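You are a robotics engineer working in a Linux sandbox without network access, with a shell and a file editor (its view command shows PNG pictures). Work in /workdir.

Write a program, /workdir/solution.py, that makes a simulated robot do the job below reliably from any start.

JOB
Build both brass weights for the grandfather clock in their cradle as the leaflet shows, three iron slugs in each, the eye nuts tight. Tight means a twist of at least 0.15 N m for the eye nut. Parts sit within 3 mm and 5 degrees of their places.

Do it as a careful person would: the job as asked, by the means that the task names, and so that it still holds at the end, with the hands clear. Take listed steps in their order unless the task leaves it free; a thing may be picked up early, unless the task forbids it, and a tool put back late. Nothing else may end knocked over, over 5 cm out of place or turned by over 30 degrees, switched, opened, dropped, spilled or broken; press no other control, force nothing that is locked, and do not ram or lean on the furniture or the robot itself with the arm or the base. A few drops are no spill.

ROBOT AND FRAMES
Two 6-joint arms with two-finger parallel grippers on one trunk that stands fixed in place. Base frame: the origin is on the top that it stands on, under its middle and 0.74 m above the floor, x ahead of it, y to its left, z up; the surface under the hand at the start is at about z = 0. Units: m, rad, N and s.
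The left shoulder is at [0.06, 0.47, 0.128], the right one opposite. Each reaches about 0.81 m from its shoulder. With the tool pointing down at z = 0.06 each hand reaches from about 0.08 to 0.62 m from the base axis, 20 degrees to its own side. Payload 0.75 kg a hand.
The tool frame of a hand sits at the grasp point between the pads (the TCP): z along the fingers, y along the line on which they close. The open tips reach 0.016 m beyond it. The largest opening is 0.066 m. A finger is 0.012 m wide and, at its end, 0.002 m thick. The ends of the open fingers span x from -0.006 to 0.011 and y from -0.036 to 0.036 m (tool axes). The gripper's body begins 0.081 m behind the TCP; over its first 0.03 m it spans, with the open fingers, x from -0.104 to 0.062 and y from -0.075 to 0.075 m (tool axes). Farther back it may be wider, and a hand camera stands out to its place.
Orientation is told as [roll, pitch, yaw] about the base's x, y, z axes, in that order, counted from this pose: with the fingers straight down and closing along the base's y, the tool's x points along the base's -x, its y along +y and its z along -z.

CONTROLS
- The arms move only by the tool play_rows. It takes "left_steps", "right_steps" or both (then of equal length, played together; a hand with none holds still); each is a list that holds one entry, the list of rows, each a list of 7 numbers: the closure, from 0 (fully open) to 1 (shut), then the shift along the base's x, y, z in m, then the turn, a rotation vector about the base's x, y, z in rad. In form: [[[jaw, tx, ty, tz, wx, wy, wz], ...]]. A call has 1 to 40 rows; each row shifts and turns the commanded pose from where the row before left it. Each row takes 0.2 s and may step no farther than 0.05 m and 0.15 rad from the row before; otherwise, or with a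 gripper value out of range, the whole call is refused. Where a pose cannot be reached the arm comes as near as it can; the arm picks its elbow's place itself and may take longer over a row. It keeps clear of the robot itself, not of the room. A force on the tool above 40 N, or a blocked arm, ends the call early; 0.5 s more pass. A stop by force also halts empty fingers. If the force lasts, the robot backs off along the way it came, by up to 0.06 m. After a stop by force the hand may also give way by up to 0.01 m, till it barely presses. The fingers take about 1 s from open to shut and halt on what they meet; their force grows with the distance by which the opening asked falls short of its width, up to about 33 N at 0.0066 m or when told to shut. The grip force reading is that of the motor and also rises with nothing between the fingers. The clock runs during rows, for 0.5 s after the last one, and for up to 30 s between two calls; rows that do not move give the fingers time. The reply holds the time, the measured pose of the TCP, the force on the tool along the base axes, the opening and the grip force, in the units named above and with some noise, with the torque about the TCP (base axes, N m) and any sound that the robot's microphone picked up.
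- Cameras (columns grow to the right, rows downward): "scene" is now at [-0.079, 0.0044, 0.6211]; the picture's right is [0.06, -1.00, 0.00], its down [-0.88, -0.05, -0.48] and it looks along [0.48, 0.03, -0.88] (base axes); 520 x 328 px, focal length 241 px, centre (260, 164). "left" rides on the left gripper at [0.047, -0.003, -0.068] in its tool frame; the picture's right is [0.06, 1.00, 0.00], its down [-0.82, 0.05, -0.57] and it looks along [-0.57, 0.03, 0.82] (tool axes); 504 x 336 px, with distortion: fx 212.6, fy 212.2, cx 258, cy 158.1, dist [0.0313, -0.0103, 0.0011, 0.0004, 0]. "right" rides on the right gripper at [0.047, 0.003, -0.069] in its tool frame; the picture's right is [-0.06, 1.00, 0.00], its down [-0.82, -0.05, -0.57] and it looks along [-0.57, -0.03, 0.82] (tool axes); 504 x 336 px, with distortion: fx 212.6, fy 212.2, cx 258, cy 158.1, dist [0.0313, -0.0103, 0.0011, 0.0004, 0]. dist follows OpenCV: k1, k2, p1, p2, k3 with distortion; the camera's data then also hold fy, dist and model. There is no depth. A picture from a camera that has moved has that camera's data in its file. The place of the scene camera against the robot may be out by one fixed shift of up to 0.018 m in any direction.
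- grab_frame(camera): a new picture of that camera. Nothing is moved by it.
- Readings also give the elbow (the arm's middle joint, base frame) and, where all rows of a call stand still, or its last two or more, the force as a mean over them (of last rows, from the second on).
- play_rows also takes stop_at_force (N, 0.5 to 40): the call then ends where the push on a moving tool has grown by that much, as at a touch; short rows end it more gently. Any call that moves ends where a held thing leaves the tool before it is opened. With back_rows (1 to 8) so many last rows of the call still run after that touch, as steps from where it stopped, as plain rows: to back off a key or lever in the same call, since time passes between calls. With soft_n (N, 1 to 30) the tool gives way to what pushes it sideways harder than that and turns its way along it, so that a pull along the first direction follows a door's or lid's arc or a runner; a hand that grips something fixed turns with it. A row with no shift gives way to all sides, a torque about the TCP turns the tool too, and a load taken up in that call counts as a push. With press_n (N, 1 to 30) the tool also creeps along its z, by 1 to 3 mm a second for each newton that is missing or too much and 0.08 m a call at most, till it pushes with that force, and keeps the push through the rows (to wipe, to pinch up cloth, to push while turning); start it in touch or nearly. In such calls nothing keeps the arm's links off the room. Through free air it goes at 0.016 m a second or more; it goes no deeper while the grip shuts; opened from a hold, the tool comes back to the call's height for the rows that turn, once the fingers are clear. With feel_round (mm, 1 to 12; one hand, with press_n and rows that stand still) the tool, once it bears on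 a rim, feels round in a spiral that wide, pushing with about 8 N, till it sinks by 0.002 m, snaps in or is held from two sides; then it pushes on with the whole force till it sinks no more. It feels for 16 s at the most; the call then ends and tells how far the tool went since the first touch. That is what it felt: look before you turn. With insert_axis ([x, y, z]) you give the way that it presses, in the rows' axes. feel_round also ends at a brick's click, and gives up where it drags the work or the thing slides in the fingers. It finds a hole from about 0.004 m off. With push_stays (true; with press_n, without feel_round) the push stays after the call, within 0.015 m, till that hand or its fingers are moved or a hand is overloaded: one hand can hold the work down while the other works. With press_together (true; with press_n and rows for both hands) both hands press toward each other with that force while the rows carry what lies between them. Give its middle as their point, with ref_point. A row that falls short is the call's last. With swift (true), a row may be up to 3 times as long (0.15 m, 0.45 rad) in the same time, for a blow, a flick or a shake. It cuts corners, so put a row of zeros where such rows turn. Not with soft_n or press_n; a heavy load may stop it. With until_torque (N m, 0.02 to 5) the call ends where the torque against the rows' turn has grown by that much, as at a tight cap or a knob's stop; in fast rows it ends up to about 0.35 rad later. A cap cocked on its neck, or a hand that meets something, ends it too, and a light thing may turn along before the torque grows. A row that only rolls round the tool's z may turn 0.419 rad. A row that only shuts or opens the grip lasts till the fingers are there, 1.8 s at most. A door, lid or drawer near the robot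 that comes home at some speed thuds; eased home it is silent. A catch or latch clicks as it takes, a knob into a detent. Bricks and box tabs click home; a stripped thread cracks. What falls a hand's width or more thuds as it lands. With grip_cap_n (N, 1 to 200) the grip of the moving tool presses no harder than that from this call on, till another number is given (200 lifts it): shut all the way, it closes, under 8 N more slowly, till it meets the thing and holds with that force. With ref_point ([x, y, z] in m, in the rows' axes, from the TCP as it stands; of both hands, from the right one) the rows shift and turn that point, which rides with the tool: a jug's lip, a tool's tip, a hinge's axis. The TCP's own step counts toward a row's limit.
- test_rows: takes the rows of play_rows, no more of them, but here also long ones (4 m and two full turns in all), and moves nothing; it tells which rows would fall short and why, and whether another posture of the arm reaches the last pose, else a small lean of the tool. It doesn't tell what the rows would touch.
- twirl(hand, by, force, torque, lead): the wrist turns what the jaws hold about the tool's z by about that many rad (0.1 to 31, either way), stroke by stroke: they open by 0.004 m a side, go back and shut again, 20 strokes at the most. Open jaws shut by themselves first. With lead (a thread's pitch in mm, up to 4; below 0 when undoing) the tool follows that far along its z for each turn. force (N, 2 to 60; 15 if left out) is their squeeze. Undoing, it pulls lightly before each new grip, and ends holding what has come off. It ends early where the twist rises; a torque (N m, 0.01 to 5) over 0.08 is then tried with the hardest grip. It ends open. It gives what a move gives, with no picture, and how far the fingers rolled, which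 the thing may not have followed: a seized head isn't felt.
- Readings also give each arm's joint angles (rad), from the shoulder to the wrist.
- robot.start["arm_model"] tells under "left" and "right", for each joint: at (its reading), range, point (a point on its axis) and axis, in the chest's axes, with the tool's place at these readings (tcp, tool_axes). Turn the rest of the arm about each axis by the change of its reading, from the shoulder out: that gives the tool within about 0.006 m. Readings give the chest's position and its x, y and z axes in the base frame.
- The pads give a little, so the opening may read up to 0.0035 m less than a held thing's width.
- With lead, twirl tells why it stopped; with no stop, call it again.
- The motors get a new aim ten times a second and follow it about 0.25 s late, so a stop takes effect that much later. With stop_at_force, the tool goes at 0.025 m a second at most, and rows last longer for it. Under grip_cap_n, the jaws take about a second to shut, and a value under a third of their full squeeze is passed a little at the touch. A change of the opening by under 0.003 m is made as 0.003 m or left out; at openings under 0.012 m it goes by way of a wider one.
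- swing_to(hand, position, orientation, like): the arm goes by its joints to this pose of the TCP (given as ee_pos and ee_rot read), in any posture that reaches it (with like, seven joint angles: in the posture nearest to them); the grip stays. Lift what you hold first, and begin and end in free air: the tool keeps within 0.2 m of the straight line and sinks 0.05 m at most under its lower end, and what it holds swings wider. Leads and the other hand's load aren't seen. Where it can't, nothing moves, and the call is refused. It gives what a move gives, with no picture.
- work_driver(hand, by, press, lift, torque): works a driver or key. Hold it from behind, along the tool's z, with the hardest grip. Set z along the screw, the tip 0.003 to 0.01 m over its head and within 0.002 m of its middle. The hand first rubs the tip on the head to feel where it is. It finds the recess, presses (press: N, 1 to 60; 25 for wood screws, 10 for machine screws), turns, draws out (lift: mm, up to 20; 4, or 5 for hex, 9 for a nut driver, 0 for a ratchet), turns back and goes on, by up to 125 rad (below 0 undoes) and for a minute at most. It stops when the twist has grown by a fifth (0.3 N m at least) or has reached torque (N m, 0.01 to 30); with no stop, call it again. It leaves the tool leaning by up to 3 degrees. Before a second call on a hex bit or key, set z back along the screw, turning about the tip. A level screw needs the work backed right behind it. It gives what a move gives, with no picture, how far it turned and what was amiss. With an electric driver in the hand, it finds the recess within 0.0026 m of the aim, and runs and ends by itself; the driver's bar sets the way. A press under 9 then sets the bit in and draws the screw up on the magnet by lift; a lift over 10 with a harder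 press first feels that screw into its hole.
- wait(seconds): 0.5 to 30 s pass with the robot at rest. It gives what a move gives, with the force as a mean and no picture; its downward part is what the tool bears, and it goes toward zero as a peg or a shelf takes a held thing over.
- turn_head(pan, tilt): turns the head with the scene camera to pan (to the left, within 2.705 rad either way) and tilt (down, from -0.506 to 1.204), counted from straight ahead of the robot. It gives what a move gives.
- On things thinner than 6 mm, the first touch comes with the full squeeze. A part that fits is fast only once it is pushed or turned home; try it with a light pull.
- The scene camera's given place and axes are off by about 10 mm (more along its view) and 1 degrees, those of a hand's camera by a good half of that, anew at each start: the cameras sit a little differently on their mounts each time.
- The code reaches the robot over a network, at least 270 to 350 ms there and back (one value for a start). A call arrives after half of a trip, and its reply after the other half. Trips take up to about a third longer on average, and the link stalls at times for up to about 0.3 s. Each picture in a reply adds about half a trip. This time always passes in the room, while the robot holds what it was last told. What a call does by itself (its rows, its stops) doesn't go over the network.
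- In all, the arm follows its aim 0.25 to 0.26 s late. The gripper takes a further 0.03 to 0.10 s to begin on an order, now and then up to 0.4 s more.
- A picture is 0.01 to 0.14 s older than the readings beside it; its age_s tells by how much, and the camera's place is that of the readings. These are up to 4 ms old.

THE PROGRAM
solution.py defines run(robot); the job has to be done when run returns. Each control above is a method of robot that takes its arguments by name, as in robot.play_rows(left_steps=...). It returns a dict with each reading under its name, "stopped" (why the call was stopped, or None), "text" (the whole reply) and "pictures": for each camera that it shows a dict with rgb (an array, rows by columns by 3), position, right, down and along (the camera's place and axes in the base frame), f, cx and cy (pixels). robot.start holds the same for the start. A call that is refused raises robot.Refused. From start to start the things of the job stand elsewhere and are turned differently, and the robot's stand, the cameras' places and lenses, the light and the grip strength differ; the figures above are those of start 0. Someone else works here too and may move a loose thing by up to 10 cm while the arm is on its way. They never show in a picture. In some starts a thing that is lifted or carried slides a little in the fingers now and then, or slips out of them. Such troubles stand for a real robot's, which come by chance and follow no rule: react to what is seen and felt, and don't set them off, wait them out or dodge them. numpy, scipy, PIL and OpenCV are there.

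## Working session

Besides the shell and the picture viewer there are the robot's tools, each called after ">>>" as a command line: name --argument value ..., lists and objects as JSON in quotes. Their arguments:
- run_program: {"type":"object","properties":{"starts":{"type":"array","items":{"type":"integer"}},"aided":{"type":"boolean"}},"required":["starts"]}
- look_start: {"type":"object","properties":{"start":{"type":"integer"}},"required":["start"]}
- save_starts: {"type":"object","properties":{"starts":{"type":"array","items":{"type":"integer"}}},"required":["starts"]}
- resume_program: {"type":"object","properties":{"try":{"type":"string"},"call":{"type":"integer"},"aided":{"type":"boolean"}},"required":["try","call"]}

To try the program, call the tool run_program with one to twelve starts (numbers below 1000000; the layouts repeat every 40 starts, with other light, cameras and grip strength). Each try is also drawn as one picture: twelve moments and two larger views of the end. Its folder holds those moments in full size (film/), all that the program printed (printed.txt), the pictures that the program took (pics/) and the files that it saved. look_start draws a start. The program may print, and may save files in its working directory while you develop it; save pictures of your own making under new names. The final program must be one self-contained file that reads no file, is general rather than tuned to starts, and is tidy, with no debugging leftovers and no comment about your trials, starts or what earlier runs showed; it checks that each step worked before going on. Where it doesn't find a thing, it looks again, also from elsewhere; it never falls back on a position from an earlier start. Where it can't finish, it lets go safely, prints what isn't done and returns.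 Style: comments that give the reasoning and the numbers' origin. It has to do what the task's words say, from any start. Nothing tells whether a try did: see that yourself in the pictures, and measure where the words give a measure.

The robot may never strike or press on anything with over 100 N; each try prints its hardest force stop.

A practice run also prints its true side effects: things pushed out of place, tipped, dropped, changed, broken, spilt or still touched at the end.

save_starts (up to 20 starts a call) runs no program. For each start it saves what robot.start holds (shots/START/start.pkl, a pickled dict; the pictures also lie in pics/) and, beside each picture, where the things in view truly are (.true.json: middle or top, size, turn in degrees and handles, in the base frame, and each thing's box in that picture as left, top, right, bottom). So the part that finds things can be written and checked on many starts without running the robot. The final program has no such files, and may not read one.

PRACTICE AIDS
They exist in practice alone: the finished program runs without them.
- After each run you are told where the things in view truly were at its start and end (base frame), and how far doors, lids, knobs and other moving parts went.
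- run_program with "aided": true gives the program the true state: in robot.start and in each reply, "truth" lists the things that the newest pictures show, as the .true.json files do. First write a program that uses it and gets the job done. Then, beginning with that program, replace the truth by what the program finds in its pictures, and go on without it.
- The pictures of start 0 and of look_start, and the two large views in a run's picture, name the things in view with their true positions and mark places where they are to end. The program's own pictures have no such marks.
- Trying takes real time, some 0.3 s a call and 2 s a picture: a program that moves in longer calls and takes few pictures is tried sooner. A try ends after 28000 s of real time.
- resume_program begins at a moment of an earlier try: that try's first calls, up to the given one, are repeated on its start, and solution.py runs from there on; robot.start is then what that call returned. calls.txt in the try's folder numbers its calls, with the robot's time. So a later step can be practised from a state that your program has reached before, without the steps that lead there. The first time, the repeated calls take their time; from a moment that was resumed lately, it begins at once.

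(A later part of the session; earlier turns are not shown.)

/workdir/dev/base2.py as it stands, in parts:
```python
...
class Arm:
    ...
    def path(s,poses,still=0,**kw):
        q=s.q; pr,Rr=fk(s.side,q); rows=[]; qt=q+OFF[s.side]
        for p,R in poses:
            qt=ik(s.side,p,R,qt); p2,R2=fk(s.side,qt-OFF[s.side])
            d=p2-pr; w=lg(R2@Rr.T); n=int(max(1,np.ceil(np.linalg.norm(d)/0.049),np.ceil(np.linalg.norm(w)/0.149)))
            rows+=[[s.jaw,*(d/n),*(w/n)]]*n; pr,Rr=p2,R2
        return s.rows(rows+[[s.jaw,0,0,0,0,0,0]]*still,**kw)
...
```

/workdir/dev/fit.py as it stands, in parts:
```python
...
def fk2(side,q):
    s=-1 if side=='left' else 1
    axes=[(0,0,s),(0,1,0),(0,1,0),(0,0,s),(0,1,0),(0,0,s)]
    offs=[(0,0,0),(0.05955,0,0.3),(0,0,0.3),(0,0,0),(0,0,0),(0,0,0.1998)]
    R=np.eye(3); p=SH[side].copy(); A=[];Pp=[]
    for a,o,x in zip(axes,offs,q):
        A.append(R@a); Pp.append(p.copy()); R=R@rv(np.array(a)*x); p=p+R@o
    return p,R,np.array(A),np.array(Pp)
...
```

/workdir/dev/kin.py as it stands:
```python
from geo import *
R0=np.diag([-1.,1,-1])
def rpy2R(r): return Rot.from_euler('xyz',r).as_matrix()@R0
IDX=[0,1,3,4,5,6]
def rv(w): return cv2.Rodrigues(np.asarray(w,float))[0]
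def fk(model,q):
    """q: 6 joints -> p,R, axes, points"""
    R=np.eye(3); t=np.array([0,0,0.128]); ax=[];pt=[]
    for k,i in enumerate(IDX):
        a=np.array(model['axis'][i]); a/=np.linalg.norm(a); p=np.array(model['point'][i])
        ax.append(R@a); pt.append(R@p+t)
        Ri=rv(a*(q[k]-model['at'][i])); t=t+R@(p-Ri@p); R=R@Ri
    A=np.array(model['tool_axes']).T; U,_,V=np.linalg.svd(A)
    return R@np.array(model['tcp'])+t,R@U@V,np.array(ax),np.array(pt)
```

```bash
cd /workdir; python3 -c "import matplotlib; print(matplotlib.__version__)"; cat > dev/an4.py <<'E'
import sys; sys.path.insert(0,'dev')
from fit import *
np.set_printoptions(precision=1,suppress=True,linewidth=200)
for st in (0,13):
  out=pickle.load(open(f'runs/008_start{st}/fric.pkl','rb'))
  for side in ('left','right'):
    O=[o for o in out if o[0]==side]
    E=np.array([o[2]-o[3] for o in O]); Q=np.array([o[3] for o in O]); tag=np.array([o[1] for o in O]); QC=np.array([o[2] for o in O])
    TAU=[]
    for o in O:
        p,R,A,Pp=fk2(side,o[3]); TAU.append([A[j]@(np.cross(p-Pp[j],o[5][:3])+o[5][3:]) for j in range(6)])
    TAU=np.array(TAU)
    if st==0 and side=='left':
        for i in range(0,43): print(tag[i],(QC[i]-QC[0])*1000,(Q[i]-QC[0])*1000,E[i]*1000,TAU[i]*10)
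        for i in range(43,60): print(tag[i],(Q[i]-Q[i-1])*1000,E[i]*1000,TAU[i]*10)
    print(st,side)
    for j in range(6):
        k=np.polyfit(E[:,j],TAU[:,j],1); dq=np.r_[0,np.diff(Q[:,j])]
        s=''
        for tg in ('ramp','rand','far'):
            m=tag==tg; th=0.003
            s+=f' {tg}: +{E[m&(dq>th),j].mean()*1000:.1f}±{E[m&(dq>th),j].std()*1000:.1f} {E[m&(dq<-th),j].mean()*1000:.1f}±{E[m&(dq<-th),j].std()*1000:.1f}'
        print(j,'kp %.1f e0 %.1f res %.3f'%(k[0],-k[1]/k[0]*1000,np.std(np.polyval(k,E[:,j])-TAU[:,j])),s)
    print('reading noise',np.std([o[3]-o[4] for o in O],0)*1000)
E
python3 dev/an4.py
```

```text
go [0. 0. 0. 0. 0. 0.] [-12.3  15.2  -3.6  24.6   3.8 -15.4] [ 12.3 -15.2   3.6 -24.6  -3.8  15.4] [  2.4   0.1 -20.2   1.4 -13.7   1. ]
ramp [5. 5. 5. 5. 5. 5.] [ -7.   13.9   2.7  22.7   3.  -13.8] [ 12.   -8.9   2.3 -17.7   2.   18.8] [ -0.8  -6.  -21.2  -1.5 -12.4  -0.5]
ramp [10. 10. 10. 10. 10. 10.] [-1.2 14.1  8.2 34.6 10.5 -7. ] [ 11.2  -4.1   1.8 -24.6  -0.5  17. ] [  4.2 -10.4 -16.3   1.3  -7.2   0.3]
ramp [15. 15. 15. 15. 15. 15.] [ 3.1 13.6 13.6 36.2 13.3 -2.8] [ 11.9   1.4   1.4 -21.2   1.7  17.8] [ -2.9 -10.3 -15.6  -1.6  -7.6  -0.5]
ramp [20. 20. 20. 20. 20. 20.] [ 5.2 17.2 14.2 42.1 27.2  0.3] [ 14.8   2.8   5.8 -22.1  -7.2  19.7] [-2.3 -1.2  1.5 -0.8  1.   0.3]
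ramp [25. 25. 25. 25. 25. 25.] [13.7 18.3 26.5 42.2 23.7  7. ] [ 11.3   6.7  -1.5 -17.2   1.3  18. ] [ 0.  -9.6 -6.8 -0.8 -1.5 -0.7]
ramp [30. 30. 30. 30. 30. 30.] [18.6 23.9 28.4 45.7 29.6 12.1] [ 11.4   6.1   1.6 -15.7   0.4  17.9] [-5.6 -8.7 -6.7 -3.7 -1.6 -1.3]
ramp [25. 25. 25. 25. 25. 25.] [18.7 24.4 28.2 46.5 33.3 12. ] [  6.3   0.6  -3.2 -21.5  -8.3  13. ] [ 4.3  3.3 13.5  2.4  7.7  0.7]
ramp [20. 20. 20. 20. 20. 20.] [17.4 24.7 27.7 41.8 25.2 11.1] [  2.6  -4.7  -7.7 -21.8  -5.2   8.9] [ 4.1  6.6 14.9  3.1  8.5  1.1]
ramp [15. 15. 15. 15. 15. 15.] [14.  23.9 25.4 34.6 20.7  3.6] [  1.   -8.9 -10.4 -19.6  -5.7  11.4] [ 4.1 12.6 19.3  2.5  9.3  0.5]
ramp [10. 10. 10. 10. 10. 10.] [ 8.9 23.8 19.  32.5 15.6 -2.9] [  1.1 -13.8  -9.  -22.5  -5.6  12.9] [ 2.4 13.6 14.7  2.3  5.1  0.7]
ramp [5. 5. 5. 5. 5. 5.] [ -0.4  22.    7.7  32.7   9.7 -15.7] [  5.4 -17.   -2.7 -27.7  -4.7  20.7] [ 5.4  8.   1.5  2.4 -1.1  0.5]
ramp [0. 0. 0. 0. 0. 0.] [ -4.1  18.9   5.2  29.6   6.8 -20.1] [  4.1 -18.9  -5.2 -29.6  -6.8  20.1] [ 1.4 13.6 14.1  2.   4.5  0.8]
ramp [-5. -5. -5. -5. -5. -5.] [-10.2  11.6   2.   23.6  -1.  -24.7] [  5.2 -16.6  -7.  -28.6  -4.   19.7] [ 3.7 13.5 16.7  3.6  6.   1.5]
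ramp [-10. -10. -10. -10. -10. -10.] [-15.8   8.8  -3.1  21.1  -1.8 -32.7] [  5.8 -18.8  -6.9 -31.1  -8.2  22.7] [ 5.  14.4 17.2  3.5  6.5  1.2]
ramp [-15. -15. -15. -15. -15. -15.] [-18.2   6.   -7.7  10.8 -10.3 -35.4] [  3.2 -21.   -7.3 -25.8  -4.7  20.4] [ 1.1 11.2 10.4  1.1  3.5  0.3]
ramp [-20. -20. -20. -20. -20. -20.] [-25.8  -3.   -7.7   8.9 -18.4 -41. ] [  5.8 -17.  -12.3 -28.9  -1.6  21. ] [ 1.5 10.1  8.1  1.3  2.7  0.7]
ramp [-25. -25. -25. -25. -25. -25.] [-30.2  -7.4 -19.3   3.1 -19.9 -48. ] [  5.2 -17.6  -5.7 -28.1  -5.1  23. ] [ 3.7 19.3 15.8  1.8  3.5 -0.3]
ramp [-30. -30. -30. -30. -30. -30.] [-34.  -10.5 -27.4  -3.3 -20.1 -49.7] [  4.  -19.5  -2.6 -26.7  -9.9  19.7] [ 3.9 11.8  7.7  1.9  1.7  0.4]
ramp [-35. -35. -35. -35. -35. -35.] [-42.3 -15.5 -32.1  -9.  -23.5 -61.3] [  7.3 -19.5  -2.9 -26.  -11.5  26.3] [ 2.9 14.2 12.5  1.5  4.  -0.5]
ramp [-40. -40. -40. -40. -40. -40.] [-45.7 -21.8 -34.7  -6.5 -30.2 -67. ] [  5.7 -18.2  -5.3 -33.5  -9.8  27. ] [ 7.  19.7 15.4  3.4  3.3  0.2]
ramp [-45. -45. -45. -45. -45. -45.] [-47.3 -29.7 -36.5 -19.1 -42.6 -66.2] [  2.3 -15.3  -8.5 -25.9  -2.4  21.2] [ 1.8 13.6 10.1  1.5  2.6  0. ]
ramp [-50. -50. -50. -50. -50. -50.] [-54.  -31.7 -45.1 -20.5 -43.1 -68.6] [  4.  -18.3  -4.9 -29.5  -6.9  18.6] [ 1.4 20.6 17.2  2.1  4.2  0.8]
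ramp [-45. -45. -45. -45. -45. -45.] [-53.5 -32.9 -44.1 -19.9 -50.  -66.7] [  8.5 -12.1  -0.9 -25.1   5.   21.7] [ 0.3  4.4 -7.5  0.  -7.1  0.2]
ramp [-40. -40. -40. -40. -40. -40.] [-52.2 -32.7 -45.1 -19.1 -40.  -63.8] [ 12.2  -7.3   5.1 -20.9  -0.   23.8] [ -1.1  -3.9 -18.4  -1.8 -11.6  -0.7]
ramp [-35. -35. -35. -35. -35. -35.] [-46.1 -33.  -44.3 -16.2 -24.1 -56.4] [ 11.1  -2.    9.3 -18.8 -10.9  21.4] [-2.8 -1.6  1.2 -2.   0.7 -1. ]
ramp [-30. -30. -30. -30. -30. -30.] [-45.  -32.8 -38.4  -2.9 -21.1 -54.3] [ 15.    2.8   8.4 -27.1  -8.9  24.3] [-3.2 -7.6 -3.8 -1.5 -0.3  0.1]
ramp [-25. -25. -25. -25. -25. -25.] [-38.7 -28.3 -29.3  -0.6 -23.9 -49. ] [ 13.7   3.3   4.3 -24.4  -1.1  24. ] [-5.2 -6.3 -7.6 -2.6 -3.6 -0.9]
ramp [-20. -20. -20. -20. -20. -20.] [-31.5 -23.2 -24.8   5.  -16.7 -39. ] [ 11.5   3.2   4.8 -25.   -3.3  19. ] [  0.3  -7.6 -12.3   0.1  -5.    0.8]
ramp [-15. -15. -15. -15. -15. -15.] [-29.3 -19.7 -18.9   6.2 -15.1 -38.8] [ 14.3   4.7   3.9 -21.2   0.1  23.8] [  0.2  -9.7 -10.1  -1.3  -4.   -0.9]
ramp [-10. -10. -10. -10. -10. -10.] [-25.7 -14.9 -17.1  12.7  -8.4 -35.1] [ 15.7   4.9   7.1 -22.7  -1.6  25.1] [ -4.9 -11.   -9.4  -2.4  -2.9   0.2]
ramp [-5. -5. -5. -5. -5. -5.] [-18.  -10.4 -11.   26.1  -1.7 -27.9] [ 13.    5.4   6.  -31.1  -3.3  22.9] [ -2.9 -12.7 -10.5  -1.   -3.1   0.7]
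ramp [ 0. -0.  0.  0.  0.  0.] [-11.8  -9.   -0.5  20.8  -2.9 -19.1] [ 11.8   9.    0.5 -20.8   2.9  19.1] [ -6.2 -13.8 -14.8  -3.2  -5.2  -0.6]
ramp [5. 5. 5. 5. 5. 5.] [ -8.5  -3.2   1.8  28.6   6.1 -18. ] [ 13.5   8.2   3.2 -23.6  -1.1  23. ] [-4.7 -9.4 -9.5 -2.9 -2.9 -0.6]
ramp [10. 10. 10. 10. 10. 10.] [-2.   3.   5.1 28.3 10.6 -9. ] [ 12.    7.    4.9 -18.3  -0.6  19. ] [  0.1  -9.6 -12.   -1.6  -4.9  -1.1]
ramp [15. 15. 15. 15. 15. 15.] [ 3.1  8.8 12.7 39.1 14.6 -6.4] [ 11.9   6.2   2.3 -24.1   0.4  21.4] [ 2.3 -7.7 -6.5  1.6 -1.7  1.1]
ramp [20. 20. 20. 20. 20. 20.] [ 5.6 14.5 15.8 38.9 19.8  0.2] [ 14.4   5.5   4.2 -18.9   0.2  19.8] [  0.8 -16.3 -16.4  -1.2  -5.9  -1. ]
ramp [25. 25. 25. 25. 25. 25.] [14.5 19.2 22.8 37.7 24.2 11.4] [ 10.5   5.8   2.2 -12.7   0.8  13.6] [-3.1 -6.  -4.5 -2.  -1.4 -0.8]
ramp [30. 30. 30. 30. 30. 30.] [18.3 21.8 31.3 47.6 26.4 12.6] [ 11.7   8.2  -1.3 -17.6   3.6  17.4] [  0.5 -11.7 -12.3  -1.3  -4.3  -1.4]
wait [30. 30. 30. 30. 30. 30.] [18.4 22.1 32.6 47.5 24.8 12.8] [ 11.6   7.9  -2.6 -17.5   5.2  17.2] [ -4.3  -8.9 -12.   -2.9  -5.1  -1. ]
wait [30. 30. 30. 30. 30. 30.] [18.2 21.7 34.3 48.  25.4 12.5] [ 11.8   8.3  -4.3 -18.    4.6  17.5] [-2.5 -6.7 -9.2 -2.2 -4.3 -1.1]
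wait [30. 30. 30. 30. 30. 30.] [18.5 22.6 34.1 48.3 26.8 12.8] [ 11.5   7.4  -4.1 -18.3   3.2  17.2] [ -3.4  -9.4 -10.4  -2.1  -4.   -0.6]
wait [30. 30. 30. 30. 30. 30.] [19.1 22.6 35.4 47.9 25.5 13.6] [ 10.9   7.4  -5.4 -17.9   4.5  16.4] [ 0.8 -5.7 -5.3 -0.8 -1.8 -0.9]
rand [-19.2 -16.3  -1.  -18.5 -46.  -13.6] [  5.1 -11.5  -8.8 -25.2  -1.   14.4] [  2.9   2.8 -11.3   2.3  -8.3   1.2]
after [-0.3 -1.6  0.2 -2.  -0.4  1.6] [  5.4  -9.9  -9.1 -23.2  -0.6  12.9] [ 2.7 11.9 -4.1  1.9 -6.6  1. ]
rand [ 41.3  28.4 -47.9 -55.8  -4.7 -13.4] [ 11.2   4.8 -14.9 -22.2   0.6  13.5] [-2.5  9.5 24.3  0.7 13.5  0.8]
rand [-142.1  -24.7  -25.9   27.3    6.3  -28.5] [  8.1 -17.1 -10.7 -28.2  -2.6  27.7] [-0.1 18.2 14.1  0.6  3.2 -0. ]
after [ 0.  -1.4 -1.2 -1.8 -0.2  2.4] [  8.1 -15.7  -9.5 -26.3  -2.4  25.3] [-0.  11.6  8.9  0.3  1.5 -0.6]
rand [112.1  30.   31.9  69.1  -5.3  40.8] [  5.5   4.8   3.2 -11.5  -1.9  11.2] [  1.1 -10.5 -10.9  -0.8  -2.8  -0.9]
rand [  9.3 -17.5  -7.2 -70.2   2.9 -13.1] [ 15.9 -15.7 -14.2 -32.8   3.5  19. ] [-1.3 16.9 16.4  1.1  4.8  0.8]
after [-0.3  0.4 -4.4 -0.2  3.  -1.3] [ 16.2 -16.2  -9.8 -32.7   0.5  20.3] [-2.8 10.9 10.2  1.   2.3  1.4]
rand [-64.1 -11.8   6.   47.2  28.7   1.7] [  3.8 -16.5   7.6 -21.4  -1.3  24. ] [  1.    2.3 -17.7  -1.2 -14.   -1. ]
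rand [  7.2  -1.   32.1  33.1 -47.2  46.3] [ 10.9 -12.3  13.3 -16.3 -13.   24.1] [ -5.   -4.5 -17.9  -3.3 -10.   -1.1]
after [ 1.5 -0.8  6.7  1.7 -7.8  3.6] [  9.4 -11.5   6.6 -18.   -5.3  20.5] [  0.1  -6.5 -21.6  -1.1 -11.9  -0.9]
rand [ 77.9  20.1  -2.  -72.  103.2  21.5] [ 11.4   4.8 -12.2 -18.4   0.2  16.8] [-5.   7.8 21.1 -1.3 12.  -0.8]
rand [ 18.8  21.1   0.1 -32.3 -47.2 -44.1] [ 10.8   5.   -8.6 -21.9 -11.1   8.8] [-1.1  2.7 18.3  1.6 12.6  0.9]
after [ 0.6  0.4 -0.1 -2.6 -1.9  1.1] [ 10.3   4.7  -8.5 -19.3  -9.2   7.7] [-4.2  6.1 20.   0.8 12.3  1.2]
rand [-120.3  -20.3   -4.2   80.7  -55.5  -60.5] [  6.9 -11.8  -1.4 -23.9  -0.9  15.5] [  5.8   1.3 -15.8   2.1 -10.7   0.5]
rand [ 30.7 -63.5  47.3 -49.2  57.9   8.9] [ 10.4 -11.    3.7 -22.3   1.7  22.8] [  0.1  -0.1 -15.1  -1.  -10.8  -0.6]
after [ 0.5 -0.2  0.1 -0.   5.2  1.1] [  9.9 -10.8   3.6 -22.3  -3.5  21.6] [ 1.1  2.8 -7.7 -0.9 -7.  -0.8]
0 left
0 kp -22.4 e0 9.7 res 0.331  ramp: +12.1±1.2 4.5±1.8 rand: +10.0±3.0 3.9±2.6 far: +17.6±6.1 8.7±6.5
1 kp -48.7 e0 -1.8 res 0.793  ramp: +5.3±1.5 -17.8±1.4 rand: +4.1±3.4 -15.1±2.4 far: +-0.9±5.6 -8.9±7.4
2 kp -139.0 e0 0.0 res 1.087  ramp: +2.9±2.6 -5.4±2.2 rand: +8.3±3.3 -8.9±6.6 far: +14.3±5.4 -5.3±7.5
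3 kp -17.7 e0 -23.1 res 0.167  ramp: +-23.4±4.2 -25.3±3.2 rand: +-20.5±5.5 -24.8±3.6 far: +-22.8±4.3 -21.2±6.3
4 kp -14.8 e0 -8.5 res 0.925  ramp: +-2.5±3.6 -4.1±4.2 rand: +-1.9±2.0 -6.2±5.4 far: +-10.5±12.0 -8.5±10.3
5 kp -4.6 e0 17.9 res 0.073  ramp: +19.6±2.9 20.5±4.8 rand: +20.4±5.3 15.9±5.4 far: +23.4±7.4 10.9±7.0
reading noise [0.8 0.8 1.1 1.1 1.1 1.3]
0 right
0 kp -25.2 e0 11.2 res 0.276  ramp: +16.2±2.3 5.1±1.5 rand: +14.6±3.4 4.5±2.9 far: +20.3±6.1 11.9±6.3
1 kp -47.9 e0 -0.6 res 0.697  ramp: +5.3±2.3 -15.3±1.8 rand: +7.1±2.5 -15.0±3.3 far: +1.5±6.9 -11.0±6.1
2 kp -110.5 e0 7.2 res 0.833  ramp: +10.2±3.8 0.8±3.0 rand: +11.6±7.5 -4.2±5.4 far: +22.3±6.2 3.5±7.6
3 kp -9.1 e0 -27.3 res 0.180  ramp: +-29.4±3.9 -27.6±3.2 rand: +-25.1±3.7 -29.6±4.9 far: +-25.5±5.5 -26.9±4.6
4 kp 5.2 e0 -6.3 res 0.713  ramp: +-9.7±1.7 -11.1±1.1 rand: +-7.4±4.0 -12.0±4.6 far: +-17.8±10.5 -17.2±9.4
5 kp -6.0 e0 23.7 res 0.057  ramp: +25.5±3.5 23.9±3.4 rand: +29.7±5.3 18.7±4.7 far: +26.3±3.5 15.9±8.4
reading noise [0.8 0.7 0.9 1.2 1.1 1.2]
13 left
0 kp -17.1 e0 9.0 res 0.268  ramp: +13.8±1.7 5.4±1.2 rand: +12.9±2.2 5.4±1.9 far: +17.7±5.2 11.5±5.9
1 kp -47.7 e0 -2.0 res 0.782  ramp: +4.3±1.3 -16.1±2.0 rand: +2.7±2.7 -16.0±4.5 far: +-0.1±6.6 -9.2±8.5
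2 kp -128.6 e0 4.2 res 1.033  ramp: +5.5±3.6 -1.9±1.4 rand: +12.6±4.0 -3.5±5.3 far: +17.8±6.4 -2.6±8.8
3 kp -16.8 e0 -27.2 res 0.170  ramp: +-27.6±4.4 -26.7±4.7 rand: +-25.7±3.6 -29.3±4.3 far: +-24.9±5.4 -22.0±6.9
4 kp -3.3 e0 -18.1 res 0.874  ramp: +-7.2±2.6 -8.9±3.6 rand: +-7.5±2.6 -11.7±4.1 far: +-14.6±14.3 -11.2±11.2
5 kp -6.2 e0 22.6 res 0.065  ramp: +24.6±4.4 23.0±6.1 rand: +28.7±4.0 20.2±3.5 far: +25.5±4.6 13.9±7.6
reading noise [0.7 0.8 1.  1.3 1.  1.4]
13 right
0 kp -24.2 e0 11.1 res 0.281  ramp: +14.6±2.0 5.4±1.3 rand: +14.9±3.3 3.9±3.4 far: +20.0±7.1 9.9±4.0
1 kp -53.7 e0 -3.0 res 0.784  ramp: +1.7±3.1 -18.6±2.4 rand: +6.5±3.5 -15.8±2.8 far: +-0.5±5.3 -11.2±4.2
2 kp -131.3 e0 5.6 res 0.997  ramp: +9.4±2.6 1.1±2.5 rand: +9.8±4.5 -9.0±4.9 far: +18.8±5.9 0.5±6.3
3 kp -8.5 e0 -27.0 res 0.151  ramp: +-28.7±4.0 -25.7±3.3 rand: +-25.5±5.0 -29.1±3.2 far: +-25.2±6.0 -26.8±6.9
4 kp -3.8 e0 -13.5 res 0.853  ramp: +-7.0±3.6 -8.7±3.8 rand: +-4.1±5.1 -9.4±4.4 far: +-15.5±8.2 -13.8±10.5
5 kp -2.6 e0 21.8 res 0.046  ramp: +21.5±3.4 24.2±2.6 rand: +24.4±5.5 18.9±5.0 far: +22.4±6.7 13.7±7.9
reading noise [0.8 0.9 1.1 1.1 1.  1.2]Traceback (most recent call last):
  File "<string>", line 1, in <module>
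    import matplotlib; print(matplotlib.__version__)
    ^^^^^^^^^^^^^^^^^
ModuleNotFoundError: No module named 'matplotlib'
```

```bash
cd /workdir; ls; ls dev runs; cat dev/base2.py
```

```text
dev
pics
runs
shots
solution.py
start0
tools_truth.py
dev:
an1.pkl
an1.py
an2.py
an3.py
an4.py
base0.py
base1.py
base2.py
fit.py
geo.py
kin.py
sheet.py

runs:
002_start1
004_start0
005_start0
006_start0
006_start13
006_start29
007_start0
008_start0
008_start13
import numpy as np, pickle, json, cv2
from scipy.spatial.transform import Rotation as Rot
np.set_printoptions(precision=4,suppress=True,linewidth=200)
R0=np.diag([-1.,1,-1]); IDX=[0,1,3,4,5,6]; D=np.radians
def rv(w): return cv2.Rodrigues(np.asarray(w,float))[0]
def lg(R): return Rot.from_matrix(R).as_rotvec()
def rpy2R(r): return Rot.from_euler('xyz',r).as_matrix()@R0
def Rz(a): return rv([0,0,a])
def Ry(a): return rv([0,a,0])
def tool(az,tilt=0.,roll=0.): return Rz(az)@Ry(-tilt)@R0@Rz(roll)
SH={'left':np.array([0.06,0.47,0.128]),'right':np.array([0.06,-0.47,0.128])}
OFF={'left':D([2.77,0.48,-0.47,-5.77,-1.89,-0.19]),'right':D([-1.7,-0.27,-0.15,2.33,2.42,4.1])}
def fk(side,q):
    s=-1 if side=='left' else 1
    R=Rz(s*q[0])@Ry(q[1]); p=SH[side]+R@[0.05955,0,0.3]; R=R@Ry(q[2]); p=p+R@[0,0,0.3]
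    R=R@Rz(s*q[3])@Ry(q[4])@Rz(s*q[5]); return p+R@[0,0,0.1998],R
def ik(side,p,R,like):
    s=-1 if side=='left' else 1
    w=p-R[:,2]*0.1998-SH[side]; az=np.arctan2(w[1],w[0]); r=np.hypot(w[0],w[1]); d=np.hypot(r,w[2]); L=np.hypot(0.05955,0.3)
    assert d<L+0.3,('reach',p,d)
    e=np.arctan2(r,w[2]); up=e-np.arccos((L*L+d*d-0.09)/(2*L*d)); fo=e+np.arccos((0.09+d*d-L*L)/(0.6*d))
    q2=up-np.arctan2(0.05955,0.3); M=(Rz(az)@Ry(fo)).T@R
    c=[]
    for f in (1,-1):
        b=f*np.arccos(np.clip(M[2,2],-1,1)); a=np.arctan2(f*M[1,2],f*M[0,2]); g=np.arctan2(f*M[2,1],-f*M[2,0])
        c.append(np.array([s*az,q2,fo-q2,s*a,b,s*g]))
    return min(c,key=lambda q:np.abs(q-like).sum())
LOG=[]
class Arm:
    def __init__(s,robot,side):
        s.r=robot; s.side=side; s.last=robot.start; s.jaw=0. if robot.start[side+'_opening']>0.064 else 1.; s.quiet=False
    @property
    def q(s): return ik(s.side,np.array(s.last[s.side+'_ee_pos']),rpy2R(s.last[s.side+'_ee_rot']),np.array(s.last[s.side+'_joint angles'])[IDX])
    @property
    def p(s): return fk(s.side,s.q+OFF[s.side])[0]
    @property
    def R(s): return fk(s.side,s.q+OFF[s.side])[1]
    def az(s,p): d=np.array(p)[:2]-SH[s.side][:2]; return np.arctan2(d[1],d[0])
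    def rows(s,rows,**kw):
        rows=[[float(x) for x in r] for r in rows]
        for i in range(0,len(rows),40):
            s.last=s.r.play_rows(**{s.side+'_steps':[rows[i:i+40]]},**kw)
            if s.last['stopped']: break
        if not s.quiet or s.last['stopped']: s.show()
        return s.last
    def show(s,tag=''):
        l=s.last;k=s.side
        extra=[x for x in l['text'].split('\n') if not x.startswith(('clock','left_','right_','chest','head','left joints','right joints'))]
        print(tag,k[0],l['clock'],'p',(s.p*1000).round(1),'z',s.R[:,2].round(3),'F',l[k+'_ft_force'],'T',l[k+'_wrist_torque'],'o',l[k+'_opening'],l[k+'_gripper_force'],'q',s.q.round(2),l['stopped'] or '',extra or '')
    def path(s,poses,still=0,**kw):
        q=s.q; pr,Rr=fk(s.side,q); rows=[]; qt=q+OFF[s.side]
        for p,R in poses:
            qt=ik(s.side,p,R,qt); p2,R2=fk(s.side,qt-OFF[s.side])
            d=p2-pr; w=lg(R2@Rr.T); n=int(max(1,np.ceil(np.linalg.norm(d)/0.049),np.ceil(np.linalg.norm(w)/0.149)))
            rows+=[[s.jaw,*(d/n),*(w/n)]]*n; pr,Rr=p2,R2
        return s.rows(rows+[[s.jaw,0,0,0,0,0,0]]*still,**kw)
    def go(s,p,R=None,step=0.035,rstep=0.12,**kw):
        p0,Ra=s.p,s.R
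        if R is None: R=Ra
        d=np.array(p,float)-p0; w=lg(R@Ra.T)
        n=int(max(1,np.ceil(np.linalg.norm(d)/step),np.ceil(np.linalg.norm(w)/rstep)))
        return s.path([(p0+d*t,rv(w*t)@Ra) for t in np.arange(1,n+1)/n],**kw)
    def swing(s,p,R,**kw):
        q0=s.q+OFF[s.side]; q1=ik(s.side,np.array(p,float),R,q0); n=int(np.ceil(np.abs(q1-q0).max()/0.09))+1
        return s.path([fk(s.side,q0+(q1-q0)*t) for t in np.arange(1,n+1)/n],**kw)
    def fine(s,p,R,tol=0.0007,n=5):
        for i in range(n):
            if np.linalg.norm(s.p-p)<tol and np.linalg.norm(lg(R@s.R.T))<0.01: break
            s.go(p,R,still=1)
        print('  fine',i,((s.p-p)*1000).round(1),np.degrees(lg(s.R@R.T)).round(2))
    def grip(s,j,n=1,**kw):
        s.jaw=j; return s.rows([[j,0,0,0,0,0,0]]*n,**kw)
    def pic(s,name,cam=None,other=None):
        cam=cam or s.side
        g=s.r.grab_frame(camera=cam); P=g['pictures'][cam]
        LOG.append((name,cam,P,{k:v for k,v in (other or s).last.items() if k not in('pictures','text')},g.get('truth')))
        cv2.imwrite(name+'.png',P['rgb'][:,:,::-1])
        pickle.dump(LOG,open('log.pkl','wb'))
        return P
    def truth(s,name,near=None):
        T=[t for t in s.last['truth'] if t['name']==name]; near=s.p if near is None else near
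        return min(T,key=lambda t:np.linalg.norm(np.array(t['centre'])-near))
    def view(s,X,az,elev,dist):
        "pose with the camera looking at X"
        R=tool(az,D(55)-elev); a=R@[-0.574,0,0.818]; a=rv(R[:,1]*0.0)@a
        return np.array(X)-a*dist-R@[0.047,0,-0.068],R
```

```bash
cd /workdir; cat dev/geo.py dev/kin.py dev/fit.py dev/sheet.py tools_truth.py; cat solution.py | tail -60
```

```text
import numpy as np, cv2, pickle
from scipy.spatial.transform import Rotation as Rot
np.set_printoptions(precision=4,suppress=True,linewidth=200)
def campose(P):
    R=np.array([P['right'],P['down'],P['along']]).T
    U,_,Vt=np.linalg.svd(R); return np.array(P['position'],float),U@Vt
def intr(P):
    K=np.array([[P['f'],0,P['cx']],[0,P.get('fy',P['f']),P['cy']],[0,0,1.]])
    return K,np.array(P.get('dist',np.zeros(5)),float)
def proj(P,X,pose=None):
    t,R=pose or campose(P); K,d=intr(P)
    c=(np.atleast_2d(X)-t)@R
    x=c[:,0]/c[:,2]; y=c[:,1]/c[:,2]; r2=x*x+y*y
    k=1+d[0]*r2+d[1]*r2*r2+d[4]*r2**3
    xd=x*k+2*d[2]*x*y+d[3]*(r2+2*x*x); yd=y*k+d[2]*(r2+2*y*y)+2*d[3]*x*y
    uv=np.c_[K[0,0]*xd+K[0,2],K[1,1]*yd+K[1,2]]
    uv[(c[:,2]<0.01)|(r2>2.6)]=np.nan
    return uv
def circ(c,r,z,n=48):
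    a=np.arange(n)*2*np.pi/n
    return np.c_[c[0]+r*np.cos(a),c[1]+r*np.sin(a),np.full(n,z)]
PROF={'iron slug':[(0.0243,0),(0.0243,0.042)],'brass shell':[(0.028,0),(0.028,0.138)],'brass top':[(0.0285,0.004),(0.0285,0.010)],'weight spindle':[(0.0285,0.014),(0.0285,0.019)]}
def draw(P,things,pose=None,s=2):
    m=cv2.resize(P['rgb'][:,:,::-1],None,fx=s,fy=s,interpolation=cv2.INTER_CUBIC)
    for t in things:
        for r,z in PROF.get(t['name'],[]):
            uv=proj(P,circ(t['centre'],r,z),pose)
            if np.isfinite(uv).all(): cv2.polylines(m,[np.int32(((uv+.5)*s-.5)*16)],True,(255,0,255),1,cv2.LINE_AA,4)
    return m
from geo import *
R0=np.diag([-1.,1,-1])
def rpy2R(r): return Rot.from_euler('xyz',r).as_matrix()@R0
IDX=[0,1,3,4,5,6]
def rv(w): return cv2.Rodrigues(np.asarray(w,float))[0]
def fk(model,q):
    """q: 6 joints -> p,R, axes, points"""
    R=np.eye(3); t=np.array([0,0,0.128]); ax=[];pt=[]
    for k,i in enumerate(IDX):
        a=np.array(model['axis'][i]); a/=np.linalg.norm(a); p=np.array(model['point'][i])
        ax.append(R@a); pt.append(R@p+t)
        Ri=rv(a*(q[k]-model['at'][i])); t=t+R@(p-Ri@p); R=R@Ri
    A=np.array(model['tool_axes']).T; U,_,V=np.linalg.svd(A)
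    return R@np.array(model['tcp'])+t,R@U@V,np.array(ax),np.array(pt)
from kin import *
from scipy.optimize import least_squares
SH={'left':np.array([0.06,0.47,0.128]),'right':np.array([0.06,-0.47,0.128])}
def fk2(side,q):
    s=-1 if side=='left' else 1
    axes=[(0,0,s),(0,1,0),(0,1,0),(0,0,s),(0,1,0),(0,0,s)]
    offs=[(0,0,0),(0.05955,0,0.3),(0,0,0.3),(0,0,0),(0,0,0),(0,0,0.1998)]
    R=np.eye(3); p=SH[side].copy(); A=[];Pp=[]
    for a,o,x in zip(axes,offs,q):
        A.append(R@a); Pp.append(p.copy()); R=R@rv(np.array(a)*x); p=p+R@o
    return p,R,np.array(A),np.array(Pp)
def chroma(rgb,s=0.8):
    f=cv2.GaussianBlur(rgb.astype(np.float32),(0,0),s)+4
    a=np.log(f[...,1]/f[...,0]); b=np.log(f[...,1]/f[...,2])
    m=(a>0.08)&(a+b>0.3)&(b<0.6)&(f[...,1]>35)
    if m.mean()>0.02: a0,b0=np.median(a[m]),np.median(b[m])
    else: a0,b0=0.2,0.25
    return a-a0,b-b0,f[...,1]/ (np.median(f[...,1][m]) if m.mean()>0.02 else 128)
def samp(img,uv):
    return cv2.remap(img,uv[...,0].astype(np.float32),uv[...,1].astype(np.float32),cv2.INTER_CUBIC,borderMode=cv2.BORDER_REPLICATE)
def hull(P,pose,X):
    uv=proj(P,X,pose)
    if not np.isfinite(uv).all(): return None
    idx=cv2.convexHull(uv.astype(np.float32),returnPoints=False)[:,0]
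    pts=[];ns=[]
    c=uv[idx].mean(0)
    for i,j in zip(idx,np.roll(idx,-1)):
        d=uv[j]-uv[i]; L=np.hypot(*d)
        if L<1e-3: continue
        n=np.array([d[1],-d[0]])/L
        if n@(uv[i]-c)<0:n=-n
        k=max(1,int(L/3))
        for t in (np.arange(k)+.5)/k: pts.append(X[i]+(X[j]-X[i])*t); ns.append(n)
    return np.array(pts),np.array(ns)
def find_edges(img,tab,uv,n,reach):
    s=np.arange(-reach-3,reach+3.01,0.5)
    g=uv[:,None]+n[:,None]*s[None,:,None]
    tg=np.c_[-n[:,1],n[:,0]][:,None]
    v=(samp(img,g)+samp(img,g+tg)+samp(img,g-tg))/3; t=samp(tab,g)
    d=np.linalg.norm(v[:,2:]-v[:,:-2],axis=2)[:,5:-5]
    # table outside, not inside
    sc=d*np.clip(t[:,12:],0,1)*np.clip(1-t[:,:-12],0,1)
    k=np.clip(sc.argmax(1),1,sc.shape[1]-2); r=np.arange(len(k))
    for _ in range(2): k=np.clip(k+(d[r,k+1]>d[r,k])*1-(d[r,k-1]>d[r,k])*1,1,sc.shape[1]-2)
    a,b,c=d[r,k-1],d[r,k],d[r,k+1]
    off=s[6:-6][k]+0.5*np.clip((a-c)/(2*(a-2*b+c)-1e-6),-1,1)
    ok=(sc[r,k]>5)&(uv[:,0]>4)&(uv[:,0]<499)&(uv[:,1]>4)&(uv[:,1]<331)
    return off,ok
import sys, cv2, numpy as np
def sheet(files,out,cols=2,scale=2,rot=False,crop=None):
    ims=[]
    for f in files:
        m=cv2.imread(f)
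        if crop: m=m[crop[1]:crop[3],crop[0]:crop[2]]
        if rot: m=m[::-1,::-1]
        m=cv2.resize(m,None,fx=scale,fy=scale,interpolation=cv2.INTER_CUBIC)
        cv2.putText(m,f.split('/')[-1][:-4],(5,18),0,0.55,(0,255,255),1)
        ims.append(m)
    h=max(m.shape[0] for m in ims); w=max(m.shape[1] for m in ims)
    R=(len(ims)+cols-1)//cols
    W=np.zeros((R*h,cols*w,3),np.uint8)
    for i,m in enumerate(ims): W[(i//cols)*h:(i//cols)*h+m.shape[0],(i%cols)*w:(i%cols)*w+m.shape[1]]=m
    cv2.imwrite(out,W)
if __name__=='__main__':
    import argparse
    a=argparse.ArgumentParser(); a.add_argument('out'); a.add_argument('dir'); a.add_argument('names',nargs='+'); a.add_argument('-c',type=int,default=2); a.add_argument('-s',type=float,default=1.5); a.add_argument('-r',action='store_true'); a.add_argument('--crop',type=int,nargs=4)
    a=a.parse_args(); sheet([f'{a.dir}/{n}.png' for n in a.names],a.out,a.c,a.s,a.r,a.crop)
import json, pickle, numpy as np
def things(s):
    out=[]
    for c in ('scene','left','right'):
        t=json.load(open(f'/workdir/shots/{s}/pics/000_{c}.true.json'))
        for th in t['things']:
            if not any(o['name']==th['name'] and np.allclose(o['centre'],th['centre'],atol=2e-3) for o in out): out.append(th)
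    return out
        q=s.q; pr,Rr=fk(s.side,q); rows=[]; qt=q+OFF[s.side]
        for p,R in poses:
            qt=ik(s.side,p,R,qt); p2,R2=fk(s.side,qt-OFF[s.side])
            d=p2-pr; w=lg(R2@Rr.T); n=int(max(1,np.ceil(np.linalg.norm(d)/0.049),np.ceil(np.linalg.norm(w)/0.149)))
            rows+=[[s.jaw,*(d/n),*(w/n)]]*n; pr,Rr=p2,R2
        return s.rows(rows+[[s.jaw,0,0,0,0,0,0]]*still,**kw)
    def go(s,p,R=None,step=0.035,rstep=0.12,**kw):
        p0,Ra=s.p,s.R
        if R is None: R=Ra
        d=np.array(p,float)-p0; w=lg(R@Ra.T)
        n=int(max(1,np.ceil(np.linalg.norm(d)/step),np.ceil(np.linalg.norm(w)/rstep)))
        return s.path([(p0+d*t,rv(w*t)@Ra) for t in np.arange(1,n+1)/n],**kw)
    def swing(s,p,R,**kw):
        q0=s.q+OFF[s.side]; q1=ik(s.side,np.array(p,float),R,q0); n=int(np.ceil(np.abs(q1-q0).max()/0.09))+1
        return s.path([fk(s.side,q0+(q1-q0)*t) for t in np.arange(1,n+1)/n],**kw)
    def fine(s,p,R,tol=0.0007,n=5):
        for i in range(n):
            if np.linalg.norm(s.p-p)<tol and np.linalg.norm(lg(R@s.R.T))<0.01: break
            s.go(p,R,still=1)
        print('  fine',i,((s.p-p)*1000).round(1),np.degrees(lg(s.R@R.T)).round(2))
    def grip(s,j,n=1,**kw):
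        s.jaw=j; return s.rows([[j,0,0,0,0,0,0]]*n,**kw)
    def pic(s,name,cam=None,other=None):
        cam=cam or s.side
        g=s.r.grab_frame(camera=cam); P=g['pictures'][cam]
        LOG.append((name,cam,P,{k:v for k,v in (other or s).last.items() if k not in('pictures','text')},g.get('truth')))
        cv2.imwrite(name+'.png',P['rgb'][:,:,::-1])
        pickle.dump(LOG,open('log.pkl','wb'))
        return P
    def truth(s,name,near=None):
        T=[t for t in s.last['truth'] if t['name']==name]; near=s.p if near is None else near
        return min(T,key=lambda t:np.linalg.norm(np.array(t['centre'])-near))
    def view(s,X,az,elev,dist):
        "pose with the camera looking at X"
        R=tool(az,D(55)-elev); a=R@[-0.574,0,0.818]; a=rv(R[:,1]*0.0)@a
        return np.array(X)-a*dist-R@[0.047,0,-0.068],R
def run(robot):
    rng=np.random.default_rng(0); out=[]
    for side in ('left','right'):
        A=Arm(robot,side); A.quiet=True; sg=1 if side=='left' else -1
        qc=A.q.copy()
        def cmd(qs,still,tag):
            nonlocal qc
            rows=[]
            for q in qs:
                p0,Ra=fk(side,qc); p1,Rb=fk(side,q); rows.append([A.jaw,*(p1-p0),*lg(Rb@Ra.T)]); qc=q
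            A.rows(rows+[[A.jaw,0,0,0,0,0,0]]*still); l=A.last
            out.append((side,tag,qc.copy(),A.q,np.array(l[side+'_joint angles'])[IDX],np.r_[l[side+'_ft_force'],l[side+'_wrist_torque']],l['clock']))
        def to(q,tag,still=3):
            n=int(np.ceil(np.abs(q-qc).max()/0.06)); q0=qc.copy(); cmd([q0+(q-q0)*t for t in np.arange(1,n+1)/n],still,tag)
        q0=ik(side,np.array([0.3,0.08*sg,0.28]),tool(-0.9*sg,D(35)),qc)
        to(q0,'go')
        for d in [1]*6+[-1]*16+[1]*16: to(qc+d*0.005,'ramp')
        for i in range(4): cmd([qc],5,'wait')
        for i in range(25): to(q0+rng.normal(size=6)*0.04,'rand',3 if i%2 else 0); cmd([qc],3,'after') if i%2==0 else 0
        for i in range(25):
            az=rng.uniform(-1.0,0)*sg; r=rng.uniform(0.25,0.5)
            to(ik(side,SH[side]+[r*np.cos(az),r*np.sin(az),rng.uniform(0.18,0.2)] if abs(az)>0.3 or r<0.4 else SH[side]+[0.35,0,0.2],tool(az+rng.uniform(-.6,.6),rng.uniform(0.45,0.7)),qc),'far')
        to(ik(side,np.array([0.3,0.45*sg,0.3]),tool(0,0),qc),'far')
    pickle.dump(out,open('fric.pkl','wb'))
```

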